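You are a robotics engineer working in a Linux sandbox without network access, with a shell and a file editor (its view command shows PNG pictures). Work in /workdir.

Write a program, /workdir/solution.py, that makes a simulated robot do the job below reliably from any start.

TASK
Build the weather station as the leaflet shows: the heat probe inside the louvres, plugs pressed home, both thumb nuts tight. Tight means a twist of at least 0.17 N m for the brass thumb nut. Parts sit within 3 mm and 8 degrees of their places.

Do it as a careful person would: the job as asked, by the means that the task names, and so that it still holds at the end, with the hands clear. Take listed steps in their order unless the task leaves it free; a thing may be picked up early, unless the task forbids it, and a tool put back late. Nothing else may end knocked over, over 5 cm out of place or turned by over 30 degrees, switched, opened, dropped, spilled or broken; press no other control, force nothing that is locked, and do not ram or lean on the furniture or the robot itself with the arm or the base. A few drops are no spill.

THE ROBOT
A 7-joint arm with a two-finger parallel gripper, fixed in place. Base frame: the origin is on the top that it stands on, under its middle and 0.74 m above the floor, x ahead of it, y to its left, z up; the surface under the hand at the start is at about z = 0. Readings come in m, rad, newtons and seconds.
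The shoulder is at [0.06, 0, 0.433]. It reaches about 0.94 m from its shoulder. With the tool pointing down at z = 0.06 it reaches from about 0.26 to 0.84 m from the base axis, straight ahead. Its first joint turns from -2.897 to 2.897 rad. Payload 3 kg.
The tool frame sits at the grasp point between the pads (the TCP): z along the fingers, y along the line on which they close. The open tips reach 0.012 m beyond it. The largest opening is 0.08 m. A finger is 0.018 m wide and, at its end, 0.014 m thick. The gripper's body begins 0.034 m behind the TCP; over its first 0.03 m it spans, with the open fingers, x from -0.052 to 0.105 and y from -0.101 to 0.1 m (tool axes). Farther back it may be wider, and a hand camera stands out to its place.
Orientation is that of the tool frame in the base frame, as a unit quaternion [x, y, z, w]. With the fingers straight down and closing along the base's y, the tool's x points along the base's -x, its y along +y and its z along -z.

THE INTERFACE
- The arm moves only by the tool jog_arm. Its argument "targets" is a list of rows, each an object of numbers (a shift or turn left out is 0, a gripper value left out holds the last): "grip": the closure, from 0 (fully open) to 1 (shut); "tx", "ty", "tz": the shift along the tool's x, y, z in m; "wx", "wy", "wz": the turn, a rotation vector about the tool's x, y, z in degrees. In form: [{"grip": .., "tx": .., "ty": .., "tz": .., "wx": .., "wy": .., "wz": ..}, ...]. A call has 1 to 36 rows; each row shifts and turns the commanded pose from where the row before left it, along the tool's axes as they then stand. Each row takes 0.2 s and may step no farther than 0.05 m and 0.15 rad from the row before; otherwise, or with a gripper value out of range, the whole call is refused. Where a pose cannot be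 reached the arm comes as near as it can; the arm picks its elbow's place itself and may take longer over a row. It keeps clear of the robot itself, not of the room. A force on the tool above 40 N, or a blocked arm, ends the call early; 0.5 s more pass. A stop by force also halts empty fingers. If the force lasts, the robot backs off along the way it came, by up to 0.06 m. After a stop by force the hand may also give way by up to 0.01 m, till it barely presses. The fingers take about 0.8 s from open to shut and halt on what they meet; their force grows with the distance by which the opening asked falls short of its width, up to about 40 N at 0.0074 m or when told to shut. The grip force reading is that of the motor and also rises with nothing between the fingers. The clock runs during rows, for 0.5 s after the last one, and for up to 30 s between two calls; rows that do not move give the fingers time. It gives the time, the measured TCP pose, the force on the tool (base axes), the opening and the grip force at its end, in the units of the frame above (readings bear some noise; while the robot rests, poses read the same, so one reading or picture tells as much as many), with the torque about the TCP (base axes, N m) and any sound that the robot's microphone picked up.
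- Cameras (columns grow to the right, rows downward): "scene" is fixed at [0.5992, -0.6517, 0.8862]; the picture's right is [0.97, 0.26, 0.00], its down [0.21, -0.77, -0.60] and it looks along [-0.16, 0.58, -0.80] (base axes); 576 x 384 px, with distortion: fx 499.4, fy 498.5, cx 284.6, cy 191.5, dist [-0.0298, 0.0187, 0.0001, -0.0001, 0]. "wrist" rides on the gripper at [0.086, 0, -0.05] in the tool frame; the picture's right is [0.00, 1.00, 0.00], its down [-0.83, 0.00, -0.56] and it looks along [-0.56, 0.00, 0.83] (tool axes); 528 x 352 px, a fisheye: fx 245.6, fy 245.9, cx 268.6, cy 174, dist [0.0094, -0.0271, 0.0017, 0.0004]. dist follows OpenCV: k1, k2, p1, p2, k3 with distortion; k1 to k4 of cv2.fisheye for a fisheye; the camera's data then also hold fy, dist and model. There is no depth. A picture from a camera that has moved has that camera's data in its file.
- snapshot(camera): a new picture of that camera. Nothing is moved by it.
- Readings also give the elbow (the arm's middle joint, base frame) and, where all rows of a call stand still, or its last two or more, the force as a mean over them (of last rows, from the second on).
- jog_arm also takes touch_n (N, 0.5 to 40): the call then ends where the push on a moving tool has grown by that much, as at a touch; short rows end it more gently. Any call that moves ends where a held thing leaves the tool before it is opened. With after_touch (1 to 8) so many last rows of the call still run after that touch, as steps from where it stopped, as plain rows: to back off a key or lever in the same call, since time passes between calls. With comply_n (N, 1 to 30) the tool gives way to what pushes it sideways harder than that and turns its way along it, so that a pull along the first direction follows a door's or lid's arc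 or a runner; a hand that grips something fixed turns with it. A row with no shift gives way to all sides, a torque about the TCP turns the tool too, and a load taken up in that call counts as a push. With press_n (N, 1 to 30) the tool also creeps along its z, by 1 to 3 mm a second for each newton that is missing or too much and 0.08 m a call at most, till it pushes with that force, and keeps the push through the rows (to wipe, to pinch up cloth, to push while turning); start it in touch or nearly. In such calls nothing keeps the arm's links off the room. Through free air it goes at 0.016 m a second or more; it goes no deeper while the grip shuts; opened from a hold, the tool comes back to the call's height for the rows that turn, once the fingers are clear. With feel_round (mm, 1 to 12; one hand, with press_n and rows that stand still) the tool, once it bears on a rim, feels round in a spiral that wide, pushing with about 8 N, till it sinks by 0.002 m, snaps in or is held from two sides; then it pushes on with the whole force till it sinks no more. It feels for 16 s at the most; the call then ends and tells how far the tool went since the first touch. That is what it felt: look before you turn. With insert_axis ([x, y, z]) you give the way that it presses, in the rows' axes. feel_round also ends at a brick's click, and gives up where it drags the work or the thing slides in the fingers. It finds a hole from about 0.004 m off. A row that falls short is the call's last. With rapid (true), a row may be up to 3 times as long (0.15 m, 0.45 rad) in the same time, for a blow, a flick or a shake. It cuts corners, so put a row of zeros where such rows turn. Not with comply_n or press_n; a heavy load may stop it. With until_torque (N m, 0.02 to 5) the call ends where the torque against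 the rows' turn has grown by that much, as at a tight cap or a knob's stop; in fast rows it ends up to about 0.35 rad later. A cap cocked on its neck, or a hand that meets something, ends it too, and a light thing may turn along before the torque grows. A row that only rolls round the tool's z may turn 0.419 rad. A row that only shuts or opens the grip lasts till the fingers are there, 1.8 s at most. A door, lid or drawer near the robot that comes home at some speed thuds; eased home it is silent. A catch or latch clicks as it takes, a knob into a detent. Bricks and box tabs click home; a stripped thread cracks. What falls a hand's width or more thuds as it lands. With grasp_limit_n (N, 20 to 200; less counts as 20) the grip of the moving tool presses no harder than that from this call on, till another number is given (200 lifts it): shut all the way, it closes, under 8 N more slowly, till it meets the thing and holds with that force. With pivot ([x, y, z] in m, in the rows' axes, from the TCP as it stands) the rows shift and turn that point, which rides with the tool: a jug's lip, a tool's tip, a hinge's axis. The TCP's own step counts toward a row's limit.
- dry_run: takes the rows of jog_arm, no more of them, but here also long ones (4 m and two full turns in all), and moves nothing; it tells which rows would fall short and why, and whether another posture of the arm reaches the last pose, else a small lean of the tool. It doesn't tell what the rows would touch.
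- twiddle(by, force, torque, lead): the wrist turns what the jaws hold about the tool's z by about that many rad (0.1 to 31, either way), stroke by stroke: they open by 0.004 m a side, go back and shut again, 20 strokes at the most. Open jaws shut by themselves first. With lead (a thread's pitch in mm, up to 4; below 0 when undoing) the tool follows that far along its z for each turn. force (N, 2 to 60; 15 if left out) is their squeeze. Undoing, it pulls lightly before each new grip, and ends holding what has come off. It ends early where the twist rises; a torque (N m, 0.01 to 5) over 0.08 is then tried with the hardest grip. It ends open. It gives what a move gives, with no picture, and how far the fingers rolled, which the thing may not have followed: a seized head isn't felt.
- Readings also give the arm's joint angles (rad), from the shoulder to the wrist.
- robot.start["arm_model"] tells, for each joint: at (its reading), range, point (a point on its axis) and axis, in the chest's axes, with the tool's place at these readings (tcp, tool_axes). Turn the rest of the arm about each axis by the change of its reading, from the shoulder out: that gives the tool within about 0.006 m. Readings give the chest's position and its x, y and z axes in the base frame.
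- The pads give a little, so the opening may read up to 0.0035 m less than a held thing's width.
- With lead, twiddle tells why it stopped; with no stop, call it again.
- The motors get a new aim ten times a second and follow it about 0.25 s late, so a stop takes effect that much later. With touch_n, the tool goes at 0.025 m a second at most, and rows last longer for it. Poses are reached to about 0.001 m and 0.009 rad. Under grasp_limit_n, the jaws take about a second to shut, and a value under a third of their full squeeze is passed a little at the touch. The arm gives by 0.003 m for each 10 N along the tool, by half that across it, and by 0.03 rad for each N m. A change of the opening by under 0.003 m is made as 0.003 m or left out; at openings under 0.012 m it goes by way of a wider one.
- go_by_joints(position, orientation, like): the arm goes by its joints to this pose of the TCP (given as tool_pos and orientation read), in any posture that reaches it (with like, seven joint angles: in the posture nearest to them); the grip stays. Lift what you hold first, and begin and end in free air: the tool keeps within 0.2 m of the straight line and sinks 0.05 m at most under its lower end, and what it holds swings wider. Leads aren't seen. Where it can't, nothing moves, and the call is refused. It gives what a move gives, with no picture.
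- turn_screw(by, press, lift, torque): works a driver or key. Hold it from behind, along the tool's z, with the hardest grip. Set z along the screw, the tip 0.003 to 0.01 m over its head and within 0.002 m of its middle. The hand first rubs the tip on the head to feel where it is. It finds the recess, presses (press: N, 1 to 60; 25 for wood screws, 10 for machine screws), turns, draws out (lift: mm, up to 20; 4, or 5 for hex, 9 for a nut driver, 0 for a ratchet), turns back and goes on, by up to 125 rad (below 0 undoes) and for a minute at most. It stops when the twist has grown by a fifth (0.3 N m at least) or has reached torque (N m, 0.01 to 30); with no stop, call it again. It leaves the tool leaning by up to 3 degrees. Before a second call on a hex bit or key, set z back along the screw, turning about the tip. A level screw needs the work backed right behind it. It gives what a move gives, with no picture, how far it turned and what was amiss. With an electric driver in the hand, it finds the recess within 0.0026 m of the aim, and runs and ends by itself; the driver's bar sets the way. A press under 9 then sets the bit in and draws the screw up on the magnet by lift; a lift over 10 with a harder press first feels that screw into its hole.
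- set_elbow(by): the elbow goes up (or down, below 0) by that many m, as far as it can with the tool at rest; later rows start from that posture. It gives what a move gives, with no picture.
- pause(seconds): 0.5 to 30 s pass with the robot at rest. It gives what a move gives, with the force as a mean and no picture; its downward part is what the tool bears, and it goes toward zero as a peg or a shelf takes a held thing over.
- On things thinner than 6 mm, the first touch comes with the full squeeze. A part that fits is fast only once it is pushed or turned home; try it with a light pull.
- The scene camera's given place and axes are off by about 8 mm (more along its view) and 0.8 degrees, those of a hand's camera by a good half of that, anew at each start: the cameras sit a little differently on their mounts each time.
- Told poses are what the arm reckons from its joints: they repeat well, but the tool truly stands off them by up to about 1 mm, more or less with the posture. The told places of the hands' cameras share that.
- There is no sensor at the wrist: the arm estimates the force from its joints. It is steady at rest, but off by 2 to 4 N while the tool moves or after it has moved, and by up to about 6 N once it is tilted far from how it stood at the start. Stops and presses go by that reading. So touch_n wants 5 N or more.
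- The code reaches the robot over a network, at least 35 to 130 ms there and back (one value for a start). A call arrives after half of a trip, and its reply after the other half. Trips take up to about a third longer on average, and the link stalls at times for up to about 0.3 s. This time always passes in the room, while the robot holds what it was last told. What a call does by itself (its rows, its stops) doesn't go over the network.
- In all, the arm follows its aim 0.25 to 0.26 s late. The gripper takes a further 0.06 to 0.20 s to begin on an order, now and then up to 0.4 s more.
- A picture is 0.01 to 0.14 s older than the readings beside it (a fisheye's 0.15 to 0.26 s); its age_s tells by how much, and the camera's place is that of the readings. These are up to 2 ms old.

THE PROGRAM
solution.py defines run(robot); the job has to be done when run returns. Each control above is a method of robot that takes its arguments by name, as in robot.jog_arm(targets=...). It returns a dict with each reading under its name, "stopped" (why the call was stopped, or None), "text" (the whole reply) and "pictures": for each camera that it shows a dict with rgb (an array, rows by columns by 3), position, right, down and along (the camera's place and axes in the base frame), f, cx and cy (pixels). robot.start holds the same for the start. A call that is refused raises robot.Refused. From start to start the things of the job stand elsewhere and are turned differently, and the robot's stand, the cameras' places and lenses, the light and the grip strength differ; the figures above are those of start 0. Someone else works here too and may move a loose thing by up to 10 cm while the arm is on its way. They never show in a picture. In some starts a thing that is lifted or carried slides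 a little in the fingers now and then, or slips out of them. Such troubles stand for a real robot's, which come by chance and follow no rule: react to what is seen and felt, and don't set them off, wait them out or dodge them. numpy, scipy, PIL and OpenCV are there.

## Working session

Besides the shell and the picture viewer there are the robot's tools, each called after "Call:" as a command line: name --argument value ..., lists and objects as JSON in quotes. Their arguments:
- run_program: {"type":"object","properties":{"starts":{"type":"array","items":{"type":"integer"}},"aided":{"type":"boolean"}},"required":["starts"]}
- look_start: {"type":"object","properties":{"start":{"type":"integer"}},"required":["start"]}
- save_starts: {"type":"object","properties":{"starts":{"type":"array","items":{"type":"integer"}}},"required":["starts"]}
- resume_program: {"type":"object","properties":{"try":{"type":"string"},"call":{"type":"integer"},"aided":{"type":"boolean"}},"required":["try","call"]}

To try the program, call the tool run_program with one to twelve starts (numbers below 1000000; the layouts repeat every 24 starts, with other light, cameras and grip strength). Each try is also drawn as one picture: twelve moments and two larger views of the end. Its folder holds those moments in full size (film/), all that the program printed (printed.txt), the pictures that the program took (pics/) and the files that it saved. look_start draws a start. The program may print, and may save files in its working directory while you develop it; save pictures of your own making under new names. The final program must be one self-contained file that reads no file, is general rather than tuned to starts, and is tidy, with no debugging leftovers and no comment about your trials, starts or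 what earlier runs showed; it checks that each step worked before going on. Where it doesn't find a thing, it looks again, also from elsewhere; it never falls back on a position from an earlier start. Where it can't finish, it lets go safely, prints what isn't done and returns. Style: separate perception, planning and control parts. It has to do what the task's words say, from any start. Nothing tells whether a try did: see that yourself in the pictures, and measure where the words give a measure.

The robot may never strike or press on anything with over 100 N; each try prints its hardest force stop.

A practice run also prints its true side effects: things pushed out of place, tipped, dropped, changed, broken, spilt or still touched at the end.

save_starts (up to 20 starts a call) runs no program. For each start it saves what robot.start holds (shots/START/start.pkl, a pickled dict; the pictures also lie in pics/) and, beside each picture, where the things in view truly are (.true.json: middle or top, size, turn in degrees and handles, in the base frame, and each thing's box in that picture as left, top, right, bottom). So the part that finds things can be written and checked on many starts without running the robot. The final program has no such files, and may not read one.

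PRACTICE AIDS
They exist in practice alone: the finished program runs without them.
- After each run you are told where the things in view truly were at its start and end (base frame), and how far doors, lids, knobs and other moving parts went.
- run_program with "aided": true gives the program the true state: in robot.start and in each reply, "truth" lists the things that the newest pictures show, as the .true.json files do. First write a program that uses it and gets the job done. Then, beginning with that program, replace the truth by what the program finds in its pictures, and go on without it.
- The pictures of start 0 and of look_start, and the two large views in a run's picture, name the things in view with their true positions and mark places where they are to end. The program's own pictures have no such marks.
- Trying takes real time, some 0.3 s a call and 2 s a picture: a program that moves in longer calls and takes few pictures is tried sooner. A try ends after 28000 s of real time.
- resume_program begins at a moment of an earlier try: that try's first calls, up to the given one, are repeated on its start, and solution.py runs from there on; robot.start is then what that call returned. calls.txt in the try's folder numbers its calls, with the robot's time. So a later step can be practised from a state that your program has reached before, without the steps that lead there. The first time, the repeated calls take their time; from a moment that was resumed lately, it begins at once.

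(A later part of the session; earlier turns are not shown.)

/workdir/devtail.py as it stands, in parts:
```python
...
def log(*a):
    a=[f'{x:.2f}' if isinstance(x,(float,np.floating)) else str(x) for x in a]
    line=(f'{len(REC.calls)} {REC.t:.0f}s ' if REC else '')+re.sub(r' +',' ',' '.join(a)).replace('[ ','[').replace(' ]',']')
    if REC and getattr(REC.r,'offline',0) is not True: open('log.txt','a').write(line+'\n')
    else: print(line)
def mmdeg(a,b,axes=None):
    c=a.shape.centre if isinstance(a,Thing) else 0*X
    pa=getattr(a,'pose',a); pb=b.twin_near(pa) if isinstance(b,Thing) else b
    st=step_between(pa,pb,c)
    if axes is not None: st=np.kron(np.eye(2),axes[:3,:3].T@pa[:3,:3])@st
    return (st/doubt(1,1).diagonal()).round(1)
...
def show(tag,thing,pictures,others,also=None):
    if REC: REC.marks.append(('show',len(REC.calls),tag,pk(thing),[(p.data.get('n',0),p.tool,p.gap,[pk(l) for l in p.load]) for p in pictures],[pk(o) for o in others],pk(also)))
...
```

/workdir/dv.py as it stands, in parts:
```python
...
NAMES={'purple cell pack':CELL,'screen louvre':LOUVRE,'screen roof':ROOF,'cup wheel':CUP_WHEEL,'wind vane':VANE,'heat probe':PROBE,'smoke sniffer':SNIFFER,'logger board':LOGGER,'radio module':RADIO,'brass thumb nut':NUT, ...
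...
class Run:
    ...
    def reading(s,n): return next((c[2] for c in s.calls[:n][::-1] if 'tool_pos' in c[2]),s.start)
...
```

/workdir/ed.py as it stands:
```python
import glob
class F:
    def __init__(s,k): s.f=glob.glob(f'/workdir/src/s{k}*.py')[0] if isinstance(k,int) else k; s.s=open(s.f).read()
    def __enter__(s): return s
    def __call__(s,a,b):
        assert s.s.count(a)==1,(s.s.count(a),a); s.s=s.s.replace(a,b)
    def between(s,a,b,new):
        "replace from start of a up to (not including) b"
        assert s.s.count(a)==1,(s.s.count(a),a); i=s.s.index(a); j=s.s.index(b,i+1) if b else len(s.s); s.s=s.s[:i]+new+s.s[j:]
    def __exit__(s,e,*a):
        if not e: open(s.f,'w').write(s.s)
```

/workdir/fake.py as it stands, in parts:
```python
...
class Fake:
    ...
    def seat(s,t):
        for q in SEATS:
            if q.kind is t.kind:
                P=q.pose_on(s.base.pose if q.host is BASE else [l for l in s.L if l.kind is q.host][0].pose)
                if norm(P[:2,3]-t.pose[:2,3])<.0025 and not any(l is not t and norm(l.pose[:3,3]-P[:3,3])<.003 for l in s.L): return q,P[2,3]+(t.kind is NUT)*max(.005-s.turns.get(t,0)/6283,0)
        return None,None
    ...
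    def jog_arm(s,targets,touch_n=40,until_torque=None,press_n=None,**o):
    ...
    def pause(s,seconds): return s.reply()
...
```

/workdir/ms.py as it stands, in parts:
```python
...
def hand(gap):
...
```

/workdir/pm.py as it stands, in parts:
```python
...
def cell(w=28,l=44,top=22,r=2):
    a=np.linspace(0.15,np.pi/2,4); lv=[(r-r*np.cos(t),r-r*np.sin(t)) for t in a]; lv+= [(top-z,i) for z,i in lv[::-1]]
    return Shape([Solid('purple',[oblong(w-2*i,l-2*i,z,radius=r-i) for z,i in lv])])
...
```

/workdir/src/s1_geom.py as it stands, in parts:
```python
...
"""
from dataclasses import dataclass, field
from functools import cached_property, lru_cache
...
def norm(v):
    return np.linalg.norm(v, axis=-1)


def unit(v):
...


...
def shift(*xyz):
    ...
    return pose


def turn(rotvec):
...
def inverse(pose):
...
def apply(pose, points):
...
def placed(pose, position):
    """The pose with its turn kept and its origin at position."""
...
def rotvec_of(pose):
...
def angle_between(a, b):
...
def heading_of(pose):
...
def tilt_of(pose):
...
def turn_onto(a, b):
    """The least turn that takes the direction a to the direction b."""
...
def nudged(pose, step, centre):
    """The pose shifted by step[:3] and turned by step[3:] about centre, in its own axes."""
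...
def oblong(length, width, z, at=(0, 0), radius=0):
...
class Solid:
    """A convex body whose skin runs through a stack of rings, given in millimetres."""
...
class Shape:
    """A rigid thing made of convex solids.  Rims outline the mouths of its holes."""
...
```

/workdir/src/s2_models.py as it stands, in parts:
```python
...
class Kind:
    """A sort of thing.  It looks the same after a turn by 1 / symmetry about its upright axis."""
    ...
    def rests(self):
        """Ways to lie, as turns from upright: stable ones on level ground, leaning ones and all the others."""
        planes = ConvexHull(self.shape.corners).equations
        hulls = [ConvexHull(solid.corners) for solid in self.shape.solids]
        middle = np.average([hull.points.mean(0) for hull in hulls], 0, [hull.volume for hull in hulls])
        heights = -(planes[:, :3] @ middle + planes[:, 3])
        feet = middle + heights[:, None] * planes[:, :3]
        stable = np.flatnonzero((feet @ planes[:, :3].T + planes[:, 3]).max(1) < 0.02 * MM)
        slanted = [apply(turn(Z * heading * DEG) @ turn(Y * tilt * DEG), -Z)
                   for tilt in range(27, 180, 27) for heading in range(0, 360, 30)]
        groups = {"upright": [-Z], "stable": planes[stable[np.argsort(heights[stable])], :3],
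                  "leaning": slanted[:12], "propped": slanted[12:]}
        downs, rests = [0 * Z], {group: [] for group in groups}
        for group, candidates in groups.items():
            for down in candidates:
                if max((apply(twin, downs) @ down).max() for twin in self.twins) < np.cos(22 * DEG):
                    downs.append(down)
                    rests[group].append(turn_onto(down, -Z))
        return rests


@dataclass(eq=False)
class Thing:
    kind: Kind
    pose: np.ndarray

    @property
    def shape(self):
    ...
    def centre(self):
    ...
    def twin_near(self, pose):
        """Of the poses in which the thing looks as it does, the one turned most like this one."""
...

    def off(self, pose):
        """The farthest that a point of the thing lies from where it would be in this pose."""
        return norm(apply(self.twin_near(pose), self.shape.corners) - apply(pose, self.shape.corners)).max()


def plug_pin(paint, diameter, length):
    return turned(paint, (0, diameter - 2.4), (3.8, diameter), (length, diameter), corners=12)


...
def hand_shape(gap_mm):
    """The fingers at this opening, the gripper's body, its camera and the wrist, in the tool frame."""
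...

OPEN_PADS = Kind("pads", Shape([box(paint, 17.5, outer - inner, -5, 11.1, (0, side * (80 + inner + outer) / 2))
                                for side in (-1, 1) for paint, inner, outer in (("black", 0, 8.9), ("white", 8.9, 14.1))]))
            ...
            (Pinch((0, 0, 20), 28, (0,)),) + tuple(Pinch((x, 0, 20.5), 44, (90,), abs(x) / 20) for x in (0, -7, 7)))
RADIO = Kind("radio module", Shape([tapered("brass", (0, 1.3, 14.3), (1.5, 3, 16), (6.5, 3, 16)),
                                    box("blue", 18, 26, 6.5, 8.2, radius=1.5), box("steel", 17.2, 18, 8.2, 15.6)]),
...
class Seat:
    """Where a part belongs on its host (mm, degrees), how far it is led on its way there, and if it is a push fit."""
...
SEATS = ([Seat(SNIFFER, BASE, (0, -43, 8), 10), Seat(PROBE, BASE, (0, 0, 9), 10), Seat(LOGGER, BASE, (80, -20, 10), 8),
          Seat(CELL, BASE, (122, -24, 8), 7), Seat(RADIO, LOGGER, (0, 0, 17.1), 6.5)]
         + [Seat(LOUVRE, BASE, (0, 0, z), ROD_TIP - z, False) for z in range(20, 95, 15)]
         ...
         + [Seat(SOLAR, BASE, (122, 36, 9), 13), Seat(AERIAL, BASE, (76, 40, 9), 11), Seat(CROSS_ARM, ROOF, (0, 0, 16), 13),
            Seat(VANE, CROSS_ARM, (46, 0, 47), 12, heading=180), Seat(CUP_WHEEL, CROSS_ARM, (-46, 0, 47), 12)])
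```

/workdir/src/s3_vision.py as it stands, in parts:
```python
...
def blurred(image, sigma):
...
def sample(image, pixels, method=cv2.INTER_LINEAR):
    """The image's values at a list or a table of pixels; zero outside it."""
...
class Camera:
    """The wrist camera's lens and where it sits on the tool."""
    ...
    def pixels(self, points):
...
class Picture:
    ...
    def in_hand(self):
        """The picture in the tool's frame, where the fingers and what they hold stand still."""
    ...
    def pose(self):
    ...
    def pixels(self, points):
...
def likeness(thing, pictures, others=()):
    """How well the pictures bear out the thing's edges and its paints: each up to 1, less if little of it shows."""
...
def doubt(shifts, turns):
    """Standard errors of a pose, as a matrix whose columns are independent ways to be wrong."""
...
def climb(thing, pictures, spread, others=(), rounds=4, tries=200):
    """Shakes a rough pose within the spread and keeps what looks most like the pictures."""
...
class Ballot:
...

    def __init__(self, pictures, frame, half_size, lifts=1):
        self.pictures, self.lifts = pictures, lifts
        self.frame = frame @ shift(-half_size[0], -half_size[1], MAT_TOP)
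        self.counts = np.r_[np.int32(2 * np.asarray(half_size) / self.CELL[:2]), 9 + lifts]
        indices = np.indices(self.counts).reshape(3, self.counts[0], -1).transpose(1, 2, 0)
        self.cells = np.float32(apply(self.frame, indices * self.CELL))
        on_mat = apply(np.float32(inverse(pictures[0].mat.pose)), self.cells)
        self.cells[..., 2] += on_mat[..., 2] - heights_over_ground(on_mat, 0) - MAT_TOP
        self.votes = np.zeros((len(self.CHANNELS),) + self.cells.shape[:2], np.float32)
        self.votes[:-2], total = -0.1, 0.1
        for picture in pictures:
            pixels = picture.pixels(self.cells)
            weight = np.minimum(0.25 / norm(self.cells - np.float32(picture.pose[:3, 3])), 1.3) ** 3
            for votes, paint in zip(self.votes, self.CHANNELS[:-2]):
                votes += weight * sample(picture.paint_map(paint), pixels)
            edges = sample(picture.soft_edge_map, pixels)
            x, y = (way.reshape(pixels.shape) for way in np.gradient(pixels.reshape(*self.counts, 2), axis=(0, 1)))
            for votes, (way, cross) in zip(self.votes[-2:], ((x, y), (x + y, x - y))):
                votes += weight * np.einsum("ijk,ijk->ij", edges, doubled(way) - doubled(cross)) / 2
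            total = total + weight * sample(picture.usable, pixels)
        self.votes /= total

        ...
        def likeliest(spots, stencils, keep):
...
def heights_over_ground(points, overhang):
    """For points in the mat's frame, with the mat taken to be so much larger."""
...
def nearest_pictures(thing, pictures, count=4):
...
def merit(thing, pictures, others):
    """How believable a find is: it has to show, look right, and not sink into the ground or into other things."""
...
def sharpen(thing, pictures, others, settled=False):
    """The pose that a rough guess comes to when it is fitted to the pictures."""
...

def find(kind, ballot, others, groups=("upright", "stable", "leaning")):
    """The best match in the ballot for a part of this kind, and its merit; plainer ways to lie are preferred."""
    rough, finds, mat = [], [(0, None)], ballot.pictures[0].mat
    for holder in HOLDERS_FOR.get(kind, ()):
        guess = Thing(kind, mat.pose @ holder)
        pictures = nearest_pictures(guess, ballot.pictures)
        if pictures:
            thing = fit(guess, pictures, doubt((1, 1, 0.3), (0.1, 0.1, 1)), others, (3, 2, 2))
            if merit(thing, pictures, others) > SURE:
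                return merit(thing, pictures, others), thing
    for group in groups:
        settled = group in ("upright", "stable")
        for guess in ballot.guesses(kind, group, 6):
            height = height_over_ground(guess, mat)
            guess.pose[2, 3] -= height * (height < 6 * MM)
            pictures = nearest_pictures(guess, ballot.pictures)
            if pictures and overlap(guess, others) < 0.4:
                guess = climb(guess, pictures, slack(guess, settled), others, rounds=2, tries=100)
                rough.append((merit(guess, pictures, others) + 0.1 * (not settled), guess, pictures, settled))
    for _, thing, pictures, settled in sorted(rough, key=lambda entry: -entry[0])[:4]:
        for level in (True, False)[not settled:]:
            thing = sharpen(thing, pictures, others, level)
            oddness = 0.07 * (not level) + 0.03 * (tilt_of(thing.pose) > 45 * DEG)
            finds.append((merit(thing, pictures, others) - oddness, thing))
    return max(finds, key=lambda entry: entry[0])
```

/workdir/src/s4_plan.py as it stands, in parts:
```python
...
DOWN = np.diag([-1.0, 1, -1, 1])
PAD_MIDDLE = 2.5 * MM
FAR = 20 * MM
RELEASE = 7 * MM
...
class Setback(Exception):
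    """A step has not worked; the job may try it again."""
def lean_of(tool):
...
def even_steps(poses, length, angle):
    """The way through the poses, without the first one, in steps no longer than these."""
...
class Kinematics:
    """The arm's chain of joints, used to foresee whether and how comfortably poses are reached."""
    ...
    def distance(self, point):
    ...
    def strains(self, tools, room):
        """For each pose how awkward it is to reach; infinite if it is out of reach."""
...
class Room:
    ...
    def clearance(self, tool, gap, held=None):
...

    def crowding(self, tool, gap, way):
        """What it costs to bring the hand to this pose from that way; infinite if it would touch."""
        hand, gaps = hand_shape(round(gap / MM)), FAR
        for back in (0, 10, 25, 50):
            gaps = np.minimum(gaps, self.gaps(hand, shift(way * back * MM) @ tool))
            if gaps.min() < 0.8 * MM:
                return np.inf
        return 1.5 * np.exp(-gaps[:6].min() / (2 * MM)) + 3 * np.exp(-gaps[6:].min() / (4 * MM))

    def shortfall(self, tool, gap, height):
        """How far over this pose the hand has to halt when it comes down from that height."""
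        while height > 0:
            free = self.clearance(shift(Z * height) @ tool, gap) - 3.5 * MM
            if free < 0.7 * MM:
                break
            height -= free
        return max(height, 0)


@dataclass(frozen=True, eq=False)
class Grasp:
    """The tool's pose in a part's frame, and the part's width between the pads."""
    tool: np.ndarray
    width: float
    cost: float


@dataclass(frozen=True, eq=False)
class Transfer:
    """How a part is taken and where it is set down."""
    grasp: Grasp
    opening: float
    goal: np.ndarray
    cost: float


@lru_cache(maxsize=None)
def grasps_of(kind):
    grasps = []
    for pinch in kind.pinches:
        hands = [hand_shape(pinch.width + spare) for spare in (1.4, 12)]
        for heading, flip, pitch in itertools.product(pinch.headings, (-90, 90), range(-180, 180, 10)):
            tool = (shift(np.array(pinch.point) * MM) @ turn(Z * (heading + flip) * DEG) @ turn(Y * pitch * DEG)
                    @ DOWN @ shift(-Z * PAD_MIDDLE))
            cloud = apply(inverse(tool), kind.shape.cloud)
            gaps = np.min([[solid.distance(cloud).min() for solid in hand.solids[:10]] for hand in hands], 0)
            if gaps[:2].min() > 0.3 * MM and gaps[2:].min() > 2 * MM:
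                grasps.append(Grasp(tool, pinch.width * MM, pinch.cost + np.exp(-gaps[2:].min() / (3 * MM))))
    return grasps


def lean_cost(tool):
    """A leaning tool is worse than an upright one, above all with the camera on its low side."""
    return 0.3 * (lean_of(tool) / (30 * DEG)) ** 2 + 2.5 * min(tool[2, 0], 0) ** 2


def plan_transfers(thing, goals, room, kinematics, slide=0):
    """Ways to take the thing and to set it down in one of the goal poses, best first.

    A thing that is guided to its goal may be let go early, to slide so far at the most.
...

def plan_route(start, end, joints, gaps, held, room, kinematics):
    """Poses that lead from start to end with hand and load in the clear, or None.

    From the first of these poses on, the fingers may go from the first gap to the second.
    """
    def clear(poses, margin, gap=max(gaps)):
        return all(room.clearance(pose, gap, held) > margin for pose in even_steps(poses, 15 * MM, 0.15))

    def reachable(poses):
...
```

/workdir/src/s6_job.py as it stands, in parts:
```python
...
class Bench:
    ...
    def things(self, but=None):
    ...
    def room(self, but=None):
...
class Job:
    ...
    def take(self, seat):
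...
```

View /workdir/v/a.png

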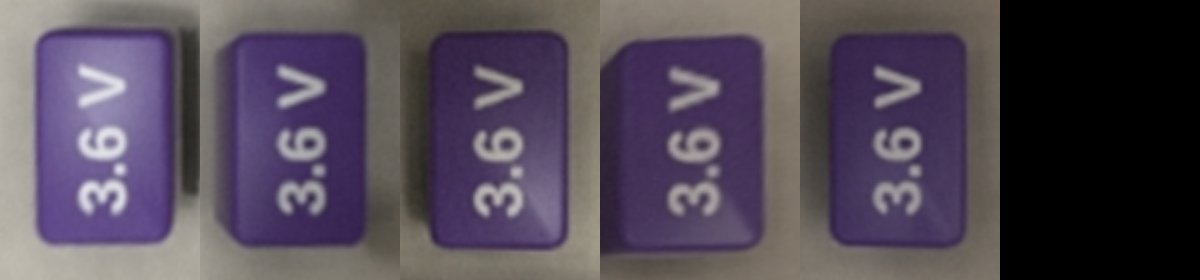

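```bash
cd /workdir && mkdir -p bak && cp -r src bak/src_015 && cat > e1.py <<'E'
from ed import F
with F(2) as r:
    r('''    def off(self, pose):
''','''    def levelled(self):
        """The thing, spun so that its y axis is level if it is round and does not stand upright."""
        if not self.kind.is_round or np.sin(tilt_of(self.pose)) < 0.2:
            return self
        return self.at(self.twin_near(turn(Z * np.arctan2(self.pose[1, 2], self.pose[0, 2])) @ turn(Y * tilt_of(self.pose))))

    def at_rest(self):
        """The thing turned about its middle into the nearest way to lie on level ground."""
        up = max(self.kind.ups @ self.pose[:3, :3].T, key=lambda up: up[2])
        return self.at(shift(self.centre) @ turn_onto(up, Z) @ shift(-self.centre) @ self.pose)

    def off(self, pose):
''')
    r('''        return rests

''','''        return rests

    @cached_property
    def ups(self):
        """The directions in the thing's frame that may point up when it lies on level ground."""
        return np.array([(rest @ twin)[2, :3] for rest in self.rests["upright"] + self.rests["stable"] for twin in self.twins])

''')
    r('''def plug_pin(''','''def joined(things):
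    """One rigid shape that is made of these things."""
    return Shape([Solid(solid.paint, apply(thing.pose, solid.rings) / MM) for thing in things for solid in thing.shape.solids],
                 [apply(thing.pose, rim) / MM for thing in things for rim in thing.shape.rims], 2.5 * MM)


def plug_pin(''')
    r('''RADIO = Kind(''','''# The strokes of the print on the cell pack's top, as (x, y).
CELL_PRINT = ([(-2.2, -14), (-3.4, -11.5), (-2, -9), (0.3, -11.5), (2.6, -8.7), (4.5, -11.5), (3, -14.3)],
              [(4, -6.2), (4.6, -6.2)], [(-3.8, 7.5), (0.5, 9.1), (4.8, 10.7), (0.5, 12.2), (-3.8, 13.8)],
              [(-2.5, 1.5), (-3.4, -0.7), (-1.5, -3.3), (2, -3.6), (4.5, -0.8), (2.2, 1.8), (-0.3, -0.8), (1, -3.4)])
RADIO = Kind(''')
    r("Seat(CELL, BASE, (122, -24, 8), 7)","Seat(CELL, BASE, (122, -24, 8), 7, False)")
    r("""Seat(VANE, CROSS_ARM, (46, 0, 47), 12, heading=180), Seat(CUP_WHEEL, CROSS_ARM, (-46, 0, 47), 12)])""",
      """Seat(VANE, CROSS_ARM, (46, 0, 46.5), 12, False, 180), Seat(CUP_WHEEL, CROSS_ARM, (-46, 0, 46.5), 12, False)])""")
with F(3) as r:
    r('''def find(kind, ballot''','''def refine(thing, pictures, others):
    """The merit and the exact pose of a loose part that is roughly known; standing in a holder or lying flat is likeliest."""
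    for holder in HOLDERS_FOR.get(thing.kind, ()):
        if thing.off(pictures[0].mat.pose @ holder) < 5 * MM:
            finds = [(0, fit(thing, pictures, doubt((1.5, 1.5, 0.4), (0.3, 0.3, 1)), others))]
            break
    else:
        finds = [(0, sharpen(thing.at_rest(), pictures, others, settled=True))]
    finds.append((0.07, sharpen(thing, pictures, others)))
    return max(((merit(seen, pictures, others) - oddness, seen) for oddness, seen in finds), key=lambda entry: entry[0])


def read_print(cell, pictures):
    """The cell pack turned so that its print lies where the pictures show it; its box looks the same four ways round."""
    strokes = np.vstack([np.linspace(a, b, 4) for stroke in CELL_PRINT for a, b in zip(stroke, stroke[1:])])
    ink, blank = np.c_[strokes, np.full(len(strokes), 22)] * MM, oblong(17, 36, 22, radius=2) * MM

    def contrast(pose):
        facing = [picture for picture in pictures if unit(picture.pose[:3, 3] - cell.centre) @ pose[:3, 2] > 0.35]
        return np.mean([sample(picture.tones, picture.pixels(apply(pose, ink)))[:, 0].mean()
                        - np.median(sample(picture.tones, picture.pixels(apply(pose, blank)))[:, 0])
                        for picture in facing] or [0.15])

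    poses = [nudged(cell.pose, np.r_[0 * X, np.pi * axis], cell.shape.centre) for axis in (0 * X, X, Y, Z)]
    log("print", np.array([contrast(pose) for pose in poses]))  #DEV
    return cell.at(max(poses, key=contrast))


def measure_held(held, pictures, gap):
    """How well the held part shows and where it is in the tool's frame, even if it has slid between the pads."""
    pictures, fingers = [picture.in_hand() for picture in pictures], [Thing(fingers_at(round(gap / MM + 1)), np.eye(4))]
    to_part = np.kron(np.eye(2), held.pose[:3, :3].T)
    firm = fit(held, pictures, to_part @ doubt((0.5, 1, 0.3), (1, 1.5, 1.5)), fingers, (6, 4, 3, 2, 2))
    finds = [(likeness(firm, pictures[-1:], fingers)[0], firm)]
    for scale in (0.4, 1):
        slid = climb(held, pictures[-1:], scale * to_part @ doubt((6, 0.7, 7), (1.5, 16, 1.5)), fingers, rounds=6, tries=600)
        slid = fit(slid, pictures[-1:], to_part @ doubt((2, 1, 2), (1, 4, 1.5)), fingers, (3, 2, 2))
        finds.append((likeness(slid, pictures[-1:], fingers)[0] - 0.08, slid))
    score, seen = max(finds, key=lambda entry: entry[0])
    log("held", np.array([find[0] for find in finds]), mmdeg(held, seen, np.eye(4))); show("held", seen, pictures[-1:], fingers[:0])  #DEV
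    return score, held.at(seen.twin_near(held.pose))


def follow_station(station, pictures, others, roam):
    """The station where the pictures show it, or None.  It stands level, and may have slid by about so many mm."""
    level = shift(*station.pose[:2, 3], (pictures[0].mat.pose @ BASE_ON_MAT)[2, 3]) @ turn(Z * heading_of(station.pose))
    guesses = [station.at(level)]
    if roam:
        spread = doubt((roam, roam, 0.3), (0.01, 0.01, min(roam, 12)))
        guesses.append(climb(guesses[0], pictures, spread, others, rounds=8, tries=150 * roam))
    finds = [fit(guess, pictures, doubt((3, 3, 0.8), (0.12, 0.12, 1.5)), others, (7, 5, 4, 3, 2, 2)) for guess in guesses]
    score, seen = max(((likeness(seen, pictures, others)[0], seen) for seen in finds), key=lambda entry: entry[0])
    log("base", *[roam] * (roam > 0), score, mmdeg(station, seen))  #DEV
    return seen if score > 0.33 else None


def find(kind, ballot''')
    r('''    return max(finds, key=lambda entry: entry[0])
''','''    score, thing = max(finds, key=lambda entry: entry[0])
    if thing and kind is CELL:
        thing = read_print(thing, nearest_pictures(thing, ballot.pictures))
    return score, thing
''')
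    r("half_size, lifts=1):","half_size, lifts=1, floor=0):")
    r("heights_over_ground(on_mat, 0) - MAT_TOP\n","heights_over_ground(on_mat, 0) - MAT_TOP + floor\n")
with F(2) as r:
    r('''OPEN_PADS = Kind(''','''@lru_cache(maxsize=None)
def fingers_at(gap_mm):
    return Kind("fingers", Shape(hand_shape(gap_mm).solids[:6]))


OPEN_PADS = Kind(''')
with F(4) as r:
    r('''    def crowding(self, tool, gap, way):
        """What it costs to bring the hand to this pose from that way; infinite if it would touch."""''','''    def crowding(self, tool, gap, way, margin=0.8 * MM):
        """What it costs to bring the hand to this pose from that way; infinite if it cannot keep the margin."""''')
    r("if gaps.min() < 0.8 * MM:","if gaps.min() < margin:")
    r('''        return max(height, 0)

''','''        return max(height, 0)

    def free_spots(self, kinematics):
        """Places on the mat and in front of it, the roomiest and handiest first."""
        spots = apply(self.mat.pose, [(x, y, MAT_TOP * (y > -0.2)) for x in np.arange(-0.27, 0.28, 0.03)
                                      for y in (-0.29, -0.26, -0.23, -0.1, -0.07, -0.04, 0, 0.04, 0.08)])
        space = cKDTree(self.points[:, :2]).query(spots[:, :2])[0]
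        return spots[np.argsort(0.3 * np.abs(norm(spots[:, :2] - kinematics.shoulder[:2]) - 0.48) - np.minimum(space, 0.13))]

''')
    r.between('''@dataclass(frozen=True, eq=False)
class Transfer:''','''def plan_route(''','''@dataclass(frozen=True, eq=False)
class Take:
    """A way to take a part, and how far the fingers open for it."""
    part: Thing
    grasp: Grasp
    opening: float
    cost: float

    @property
    def tool(self):
        return self.part.pose @ self.grasp.tool


@lru_cache(maxsize=None)
def grasps_of(kind):
    """All ways to hold a part.  From the side it may also be held by the fingertips, as it must be when it lies."""
    grasps = []
    for pinch in kind.pinches:
        hands = [hand_shape(pinch.width + spare) for spare in (1.4, 12)]
        for heading, flip, pitch in itertools.product(pinch.headings, (-90, 90), range(-180, 180, 10)):
            for back in (0, 3.5, 7) if 40 < abs(pitch) < 140 else (0,):
                tool = (shift(np.array(pinch.point) * MM) @ turn(Z * (heading + flip) * DEG) @ turn(Y * pitch * DEG)
                        @ DOWN @ shift(0, 0, -PAD_MIDDLE - back * MM))
                cloud = apply(inverse(tool), kind.shape.cloud)
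                gaps = np.min([[solid.distance(cloud).min() for solid in hand.solids[:10]] for hand in hands], 0)
                if gaps[:2].min() > 0.3 * MM and gaps[2:].min() > 2 * MM:
                    grasps.append(Grasp(tool, pinch.width * MM, pinch.cost + back / 10 + np.exp(-gaps[2:].min() / (3 * MM))))
    return grasps


def lean_cost(tool):
    """A leaning tool is worse than an upright one, above all with the camera on its low side."""
    return 0.3 * (lean_of(tool) / (30 * DEG)) ** 2 + 2.5 * min(tool[2, 0], 0) ** 2


def pose_costs(pairs, rate, room, kinematics):
    """For pairs of a tool pose and a gap: their rating plus the arm's effort.  Equal pairs are worked out once."""
    keys = [np.int32(np.round(np.r_[tool.ravel(), gap] * 2000 + 0.123)).tobytes() for tool, gap in pairs]
    unique = {key: pair for key, pair in zip(keys, pairs) if lean_of(pair[0]) < 92 * DEG}
    costs = {key: rate(*pair) for key, pair in unique.items()}
    free = [key for key in unique if costs[key] < np.inf]
    for key, strain in zip(free, kinematics.strains([unique[key][0] for key in free], room) if free else ()):
        costs[key] += strain + lean_cost(unique[key][0])
    return np.array([costs.get(key, np.inf) for key in keys])


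def plan_takes(part, room, kinematics):
    """The ways in which the part can be taken where it lies."""
    grasps, takes = grasps_of(part.kind), []
    for spare, extra in ((12 * MM, 0), (6 * MM, 0.4)):
        costs = pose_costs([(part.pose @ grasp.tool, grasp.width + spare) for grasp in grasps],
                           lambda tool, gap: room.crowding(tool, gap, -tool[:3, 2]), room, kinematics)
        takes += [Take(part, grasp, grasp.width + spare, grasp.cost + cost + extra)
                  for grasp, cost in zip(grasps, costs) if cost < np.inf]
    return takes


def seating_costs(seat, pairs, room, kinematics, margin=0.8 * MM):
    """For pairs of a tool pose and a gap, what it costs to let a part go there.  Louvres may slide down the rods."""
    def rate(tool, gap):
        if seat.kind is not LOUVRE:
            return room.crowding(tool, gap, Z, margin)
        height = room.shortfall(tool, gap, (seat.entry + 25) * MM)
        return height * SLIDE_COST if height < (seat.entry - 22) * MM - 4 * margin else np.inf

    return pose_costs(pairs, rate, room, kinematics)


def plan_transfers(takes, seat, goals, room, kinematics):
    """Those takes after which the part can be brought into one of the goal poses, with the cost of that added."""
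    pairs = [(goal @ take.grasp.tool, take.grasp.width + RELEASE) for take in takes for goal in goals]
    costs = seating_costs(seat, pairs, room, kinematics).reshape(-1, len(goals)).min(1)
    return [replace(take, cost=take.cost + cost) for take, cost in zip(takes, costs) if cost < np.inf]


def layings(held, gap):
    """Costs and tool poses for letting a held part go over the origin: low, and so that it comes to lie well upright."""
    options = []
    for pitch in range(-80, 41, 10):
        tool = turn(Y * pitch * DEG) @ DOWN
        part = held.at(tool @ held.pose)
        foot = apply(part.pose, part.shape.corners)[:, 2].min()
        fall = max(foot + 4 * MM - apply(tool, hand_shape(round(gap / MM)).corners)[:, 2].min(), 1.5 * MM)
        rest = part.at_rest().pose
        cost = (2 * tilt_of(rest) + angle_between(rest, part.pose)) / (20 * DEG) + fall / (10 * MM) + lean_cost(tool)
        options.append((cost, shift(*-part.centre[:2], fall - foot) @ tool))
    return options


def plan_tumbles(takes):
    """The takes, with the cost of laying the part down well added."""
    def least_cost(take):
        return min(cost for cost, _ in layings(take.part.at(inverse(take.grasp.tool)), take.grasp.width + RELEASE))

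    return [replace(take, cost=take.cost + least_cost(take)) for take in takes]


def plan_set_downs(held, gap, room, kinematics):
    """Tool poses for laying the held part on a free spot, best first."""
    for spot in room.free_spots(kinematics)[:30:3]:
        options = [(cost, shift(spot) @ turn(Z * heading * DEG) @ tool)
                   for cost, tool in layings(held, gap) for heading in range(0, 360, 30)]
        costs = [cost for cost, _ in options] + pose_costs([(tool, gap) for _, tool in options],
                                                           lambda tool, gap: room.crowding(tool, gap, Z), room, kinematics)
        yield from (options[k][1] for k in np.argsort(costs)[:4] if costs[k] < np.inf)


def plan_presses(part, room, kinematics):
    """Tool poses in which the shut fingers bear on the top of a part that stands in its socket, best first."""
    heights = np.arange(0, 0.1, 0.5 * MM)
    top = heights[part.shape.distance(heights[:, None] * Z) < 0].max()
    tools = [part.pose @ shift(Z * top) @ turn(Z * heading * DEG) @ turn(Y * pitch * DEG) @ DOWN @ shift(-Z * FINGERTIP)
             for heading in range(0, 360, 30) for pitch in (-25, -12, 0, 12)]
    costs = pose_costs([(tool, 0) for tool in tools], lambda tool, gap: room.crowding(tool, gap, Z), room, kinematics)
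    return [tools[k] for k in np.argsort(costs) if costs[k] < np.inf]


def plan_poke(touches):
    """The sideways offset at which a hole is likeliest to be, after touches (x, y, height) that met its rim.

    Touches that went deeper than the others are taken to be on its chamfer.
    """
    if not touches:
        return np.zeros(2)
    spots, depths = np.array(touches)[:, :2] / MM, -np.array(touches)[:, 2] / MM
    middle = np.average(np.vstack([[0, 0], spots]), 0, np.r_[0.5, np.maximum(depths - depths.min() - 0.4, 0)])
    offsets = np.stack(np.meshgrid(*[np.arange(-4, 4.1, 0.2)] * 2), -1)
    chances = np.exp(-norm(offsets - middle) / 0.9) * np.prod(
        1 - 0.93 * np.exp(-(norm(offsets[:, :, None] - spots) / 1.1) ** 4), -1)
    return offsets.reshape(-1, 2)[blurred(chances, 2).argmax()] * MM


def plan_way_out(tool, gap, held, room):
    """The direction in which the hand best gets clear: straight up, or else back along itself."""
    def space(way):
        return sum(min(room.clearance(shift(way * back * MM) @ tool, gap, held), 2 * MM) for back in range(4, 45, 8))

    ways = [Z, unit(Z - tool[:3, 2]), -tool[:3, 2]]
    return ways[np.argmax([space(way) for way in ways] - np.array([0, 3, 4]) * MM)]


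''')
    r("PAD_MIDDLE = 2.5 * MM\n","PAD_MIDDLE, FINGERTIP = 2.5 * MM, 12 * MM\n")
with F(1) as r:
    r("from dataclasses import dataclass, field","from dataclasses import dataclass, replace")
E
python e1.py && cat > src/s5_control.py <<'E'


# ======================================================================================
# Control
# ======================================================================================

WIDEST = 80 * MM
GIVE = 0.2 * MM
TOUCH, SEATING_PUSH, PLUG_PUSH, NUT_PUSH = 7.0, 8.0, 31.0, 8.0
TIGHT, TWIST_LIMIT = 0.17, 0.3


def row_of(step):
    values = np.r_[step[:3, 3], rotvec_of(step) / DEG].round(6)
    return {name: float(value) for name, value in zip(("tx", "ty", "tz", "wx", "wy", "wz"), values) if value}


def closure_of(gap):
    return float(np.clip(1 - gap / WIDEST, 0, 1))


class Arm:
    """Moves the robot.  It keeps the latest readings, the pose last asked for and, in the tool's frame, what is held."""

    def __init__(self, robot):
        self.robot, self.reading, self.held, self.snaps = robot, robot.start, None, 0
        self.aim = self.tool
        self.kinematics = Kinematics(robot.start)
        self.camera = Camera(robot.start["pictures"]["wrist"], self.tool)

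    @property
    def tool(self):
        return placed(turn(Rotation.from_quat(self.reading["orientation"]).as_rotvec()), self.reading["tool_pos"])

    @property
    def joints(self):
        return np.array(self.reading["joint angles"])

    @property
    def gap(self):
        return self.reading["finger_gap"]

    @property
    def force(self):
        return np.array(self.reading.get("mean force", self.reading["ft_force"]))

    def snapshot(self):
        return self.robot.snapshot(camera="wrist")["pictures"]["wrist"]

    def jog(self, steps, still=0, opening=None, opening_row=0, **options):
        """Takes the aim through these poses, one to a row, and tells whether all rows ran."""
        rows = [row_of(inverse(a) @ b) for a, b in zip([self.aim] + steps, steps)] + [{} for _ in range(still)]
        if opening is not None:
            rows[opening_row]["grip"] = closure_of(opening)
        self.aim = steps[-1] if steps else self.aim
        for first in range(0, len(rows), 36):
            try:
                self.reading = self.robot.jog_arm(targets=rows[first:first + 36], **options)
            except self.robot.Refused as refusal:
                raise Setback(f"a move was refused ({refusal})") from refusal
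            stopped = self.reading["stopped"]
            self.snaps += any(line.startswith("heard") and "snap" in line for line in self.reading["text"].splitlines())
            if stopped and "changed by" not in stopped: log("stopped", stopped[:75])  #DEV
            if stopped and "left the tool" in stopped:
                self.reading = self.robot.pause(seconds=1)
            if self.held and self.gap < 2.5 * MM:
                self.held = None
                raise Setback("it slipped out of the fingers")
            if stopped:
                self.aim = self.tool
                return False
        return True

    def travel(self, poses, pace=1.0, opening=None):
        """Goes through free air and makes up for what the arm falls short.

        It pauses at the first and the last corner so as not to cut them, and the gap changes after the first.
        """
        for _ in range(3):
            self.aim = self.tool
            first, rest = (even_steps(leg, pace * 45 * MM, pace * 0.14)
                           for leg in ([self.aim, poses[0]], poses[:1] + poses[:-1] + poses[-2:]))
            if not self.jog(first + rest, 2, opening, len(first) + 1):
                raise Setback("a move was stopped")
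            poses, pace, miss = poses[-1:], 0.3, norm(self.tool[:3, 3] - poses[-1][:3, 3])
            if miss > 25 * MM:
                raise Setback("the arm fell short")
            if miss < 2 * MM and (opening is None or abs(self.gap - opening) < 3 * MM):
                break

    def glide(self, pose, step=5 * MM):
        """Goes straight and slowly to a pose close by."""
        self.aim = self.tool
        if not self.jog(even_steps([self.aim, pose], step, 0.05), 1):
            raise Setback("a move was stopped")

    def settle(self, pose):
        """Brings the tool exactly to a pose that it has almost reached."""
        for _ in range(3):
            if norm(self.tool[:3, 3] - pose[:3, 3]) < 0.3 * MM and angle_between(self.tool, pose) < 0.3 * DEG:
                break
            self.glide(pose)

    def sink_to(self, pose):
        """Comes down on the pose in stages, so that the joints' slack is taken up and made good on the way."""
        for height in (6, 2, 0):
            self.glide(shift(Z * height * MM) @ pose)

    def creep(self, pose, step=3 * MM, touch=TOUCH):
        """Goes slowly toward the pose, and tells whether it got there without touching anything."""
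        self.aim = self.tool
        return self.jog(even_steps([self.aim, pose], step, 0.05), 2, touch_n=touch)

    def push(self, limit, floor):
        """Presses down by small steps until a snap, until this force or down to this height, and eases off again."""
        snaps = self.snaps
        for _ in range(30):
            if self.snaps > snaps or self.force[2] > limit or self.tool[2, 3] < floor:
                break
            self.jog([shift(-Z * 1.1 * MM) @ self.aim], 2)
            log("  s", f"{(self.tool[2, 3] - floor) / MM - 5:.1f}/{self.force[2]:.0f}")  #DEV
        for _ in range(2):
            if self.force[2] > 4:
                self.jog([shift(Z * GIVE * self.force[2]) @ self.aim], 2)

    def set_gap(self, gap):
        self.jog([], 1, gap)

    def let_go(self, gap):
        self.held = None
        for _ in range(3):
            self.set_gap(gap)
            if self.gap > gap - 2 * MM:
                return
        raise Setback("the fingers did not open")

    def stroke(self, angle, rows, gap):
        """Grips a nut, turns it clockwise while bearing down on it, and opens to the gap.  Gives the twist that it took."""
        self.set_gap(0)
        if self.gap < gap / 2:
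            raise Setback("the fingers missed the nut")
        steps = [self.aim @ turn(Z * angle * (row + 1) / rows) for row in range(rows)]
        ran = self.jog(steps, until_torque=TWIST_LIMIT, press_n=NUT_PUSH)
        limited, loaded = not ran and "torque" in self.reading["stopped"], self.reading["moment"][2]
        self.let_go(gap)
        log("  st", f"{loaded:.2f}-{self.reading['moment'][2]:.2f}" + "!" * limited)  #DEV
        return TWIST_LIMIT if limited else loaded - self.reading["moment"][2]
E
cat > t22.py <<'E'
from dv import *
r=Run(15,2)
print([ (i+1,round(x['moment'][2],2),round(r.calls[i+1][2]['moment'][2],2),round(x['ft_force'][2])) for i,(n,k,x) in enumerate(r.calls) if k.get('until_torque')])
r=Run(15,7)
print([ (i+1,round(x['moment'][2],2),round(r.calls[i+1][2]['moment'][2],2),round(x['ft_force'][2])) for i,(n,k,x) in enumerate(r.calls) if k.get('until_torque')])
print((turn(Y*-30*DEG)@DOWN).round(2))
for k in NAMES.values(): print(k.name,[(round(tilt_of(p)/DEG),round(np.arctan2(p[2,1],p[2,0])/DEG)) for p in k.rests['stable']],len(k.rests['leaning']),len(k.rests['propped']))
E
python t22.py
```

```text
[(502, 0.2, 0.19, 10), (510, 0.02, 0.04, 7), (518, 0.01, -0.01, 9), (530, 0.04, 0.08, 9), (538, -0.01, 0.0, 8), (546, 0.27, 0.3, 8), (558, 0.05, 0.02, 7), (566, 0.16, 0.19, 9), (574, 0.11, 0.13, 7), (586, 0.06, 0.06, 6), (594, 0.08, 0.1, 8), (602, -0.07, -0.01, 9), (614, 0.09, 0.08, 7), (622, 0.11, 0.09, 9), (630, 0.14, 0.12, 7), (642, 0.03, 0.06, 7), (650, 0.06, 0.07, 6), (658, -0.02, 0.0, 7), (670, 0.09, 0.11, 12), (678, 0.15, 0.12, 6), (686, -0.07, -0.02, 6), (698, 0.09, 0.05, 9), (706, 0.01, 0.0, 8), (714, 0.13, 0.13, 6), (726, 0.06, 0.11, 8), (734, 0.13, 0.04, 8), (742, 0.14, 0.12, 0)]
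[(438, -0.08, -0.05, 8), (446, -0.09, -0.12, 9), (454, -0.09, -0.11, 10), (466, -0.04, -0.05, 8), (473, -0.13, -0.1, 9), (481, -0.11, -0.12, 8), (492, -0.08, -0.07, 7), (500, -0.12, -0.11, 9), (508, -0.18, -0.17, 7), (520, -0.16, -0.15, 8), (528, -0.15, -0.14, 8), (536, -0.22, -0.2, 8), (548, -0.12, -0.1, 7), (556, -0.15, -0.13, 11), (564, -0.15, -0.12, 10), (576, -0.02, -0.02, 8), (584, -0.11, -0.09, 8), (592, -0.09, -0.09, 7), (604, -0.08, -0.1, 9), (612, -0.1, -0.1, 8), (620, -0.12, -0.15, 9), (632, -0.11, -0.09, 8), (640, -0.1, -0.09, 8), (648, -0.19, -0.16, 8), (660, -0.03, -0.01, 8), (668, 0.01, -0.14, 9), (676, -0.06, -0.14, 0)]
[[-0.87  0.    0.5   0.  ]
 [ 0.    1.    0.    0.  ]
 [-0.5   0.   -0.87  0.  ]
 [ 0.    0.    0.    1.  ]]
cell pack [(180, -90), (90, 0), (90, -90)] 3 17
screen louvre [(180, -90), (90, -90), (90, 0)] 3 17
screen roof [(180, -90), (138, 90), (90, 90), (90, 180)] 3 15
cup wheel [(135, -2), (180, -90), (153, -90), (64, -1)] 2 11
wind vane [(90, 90), (90, -90), (180, -90), (143, 180), (28, -165), (90, 0)] 4 35
heat probe [(90, -15), (180, -90)] 1 2
smoke sniffer [(180, -90), (90, -75), (49, -90)] 1 1
logger board [(180, -90), (33, 180), (145, 180), (82, 180), (82, -90)] 2 17
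radio module [(180, -90), (38, 180), (93, 0), (118, -90), (48, 90)] 2 16
thumb nut [(180, -90), (90, 135)] 1 2
cross arm [(90, -90), (180, -90), (36, 0)] 2 18
stub aerial [(94, 150), (180, -90)] 1 2
solar panel [(155, 90), (72, -90), (61, 90), (60, -164), (60, -16)] 6 37
```

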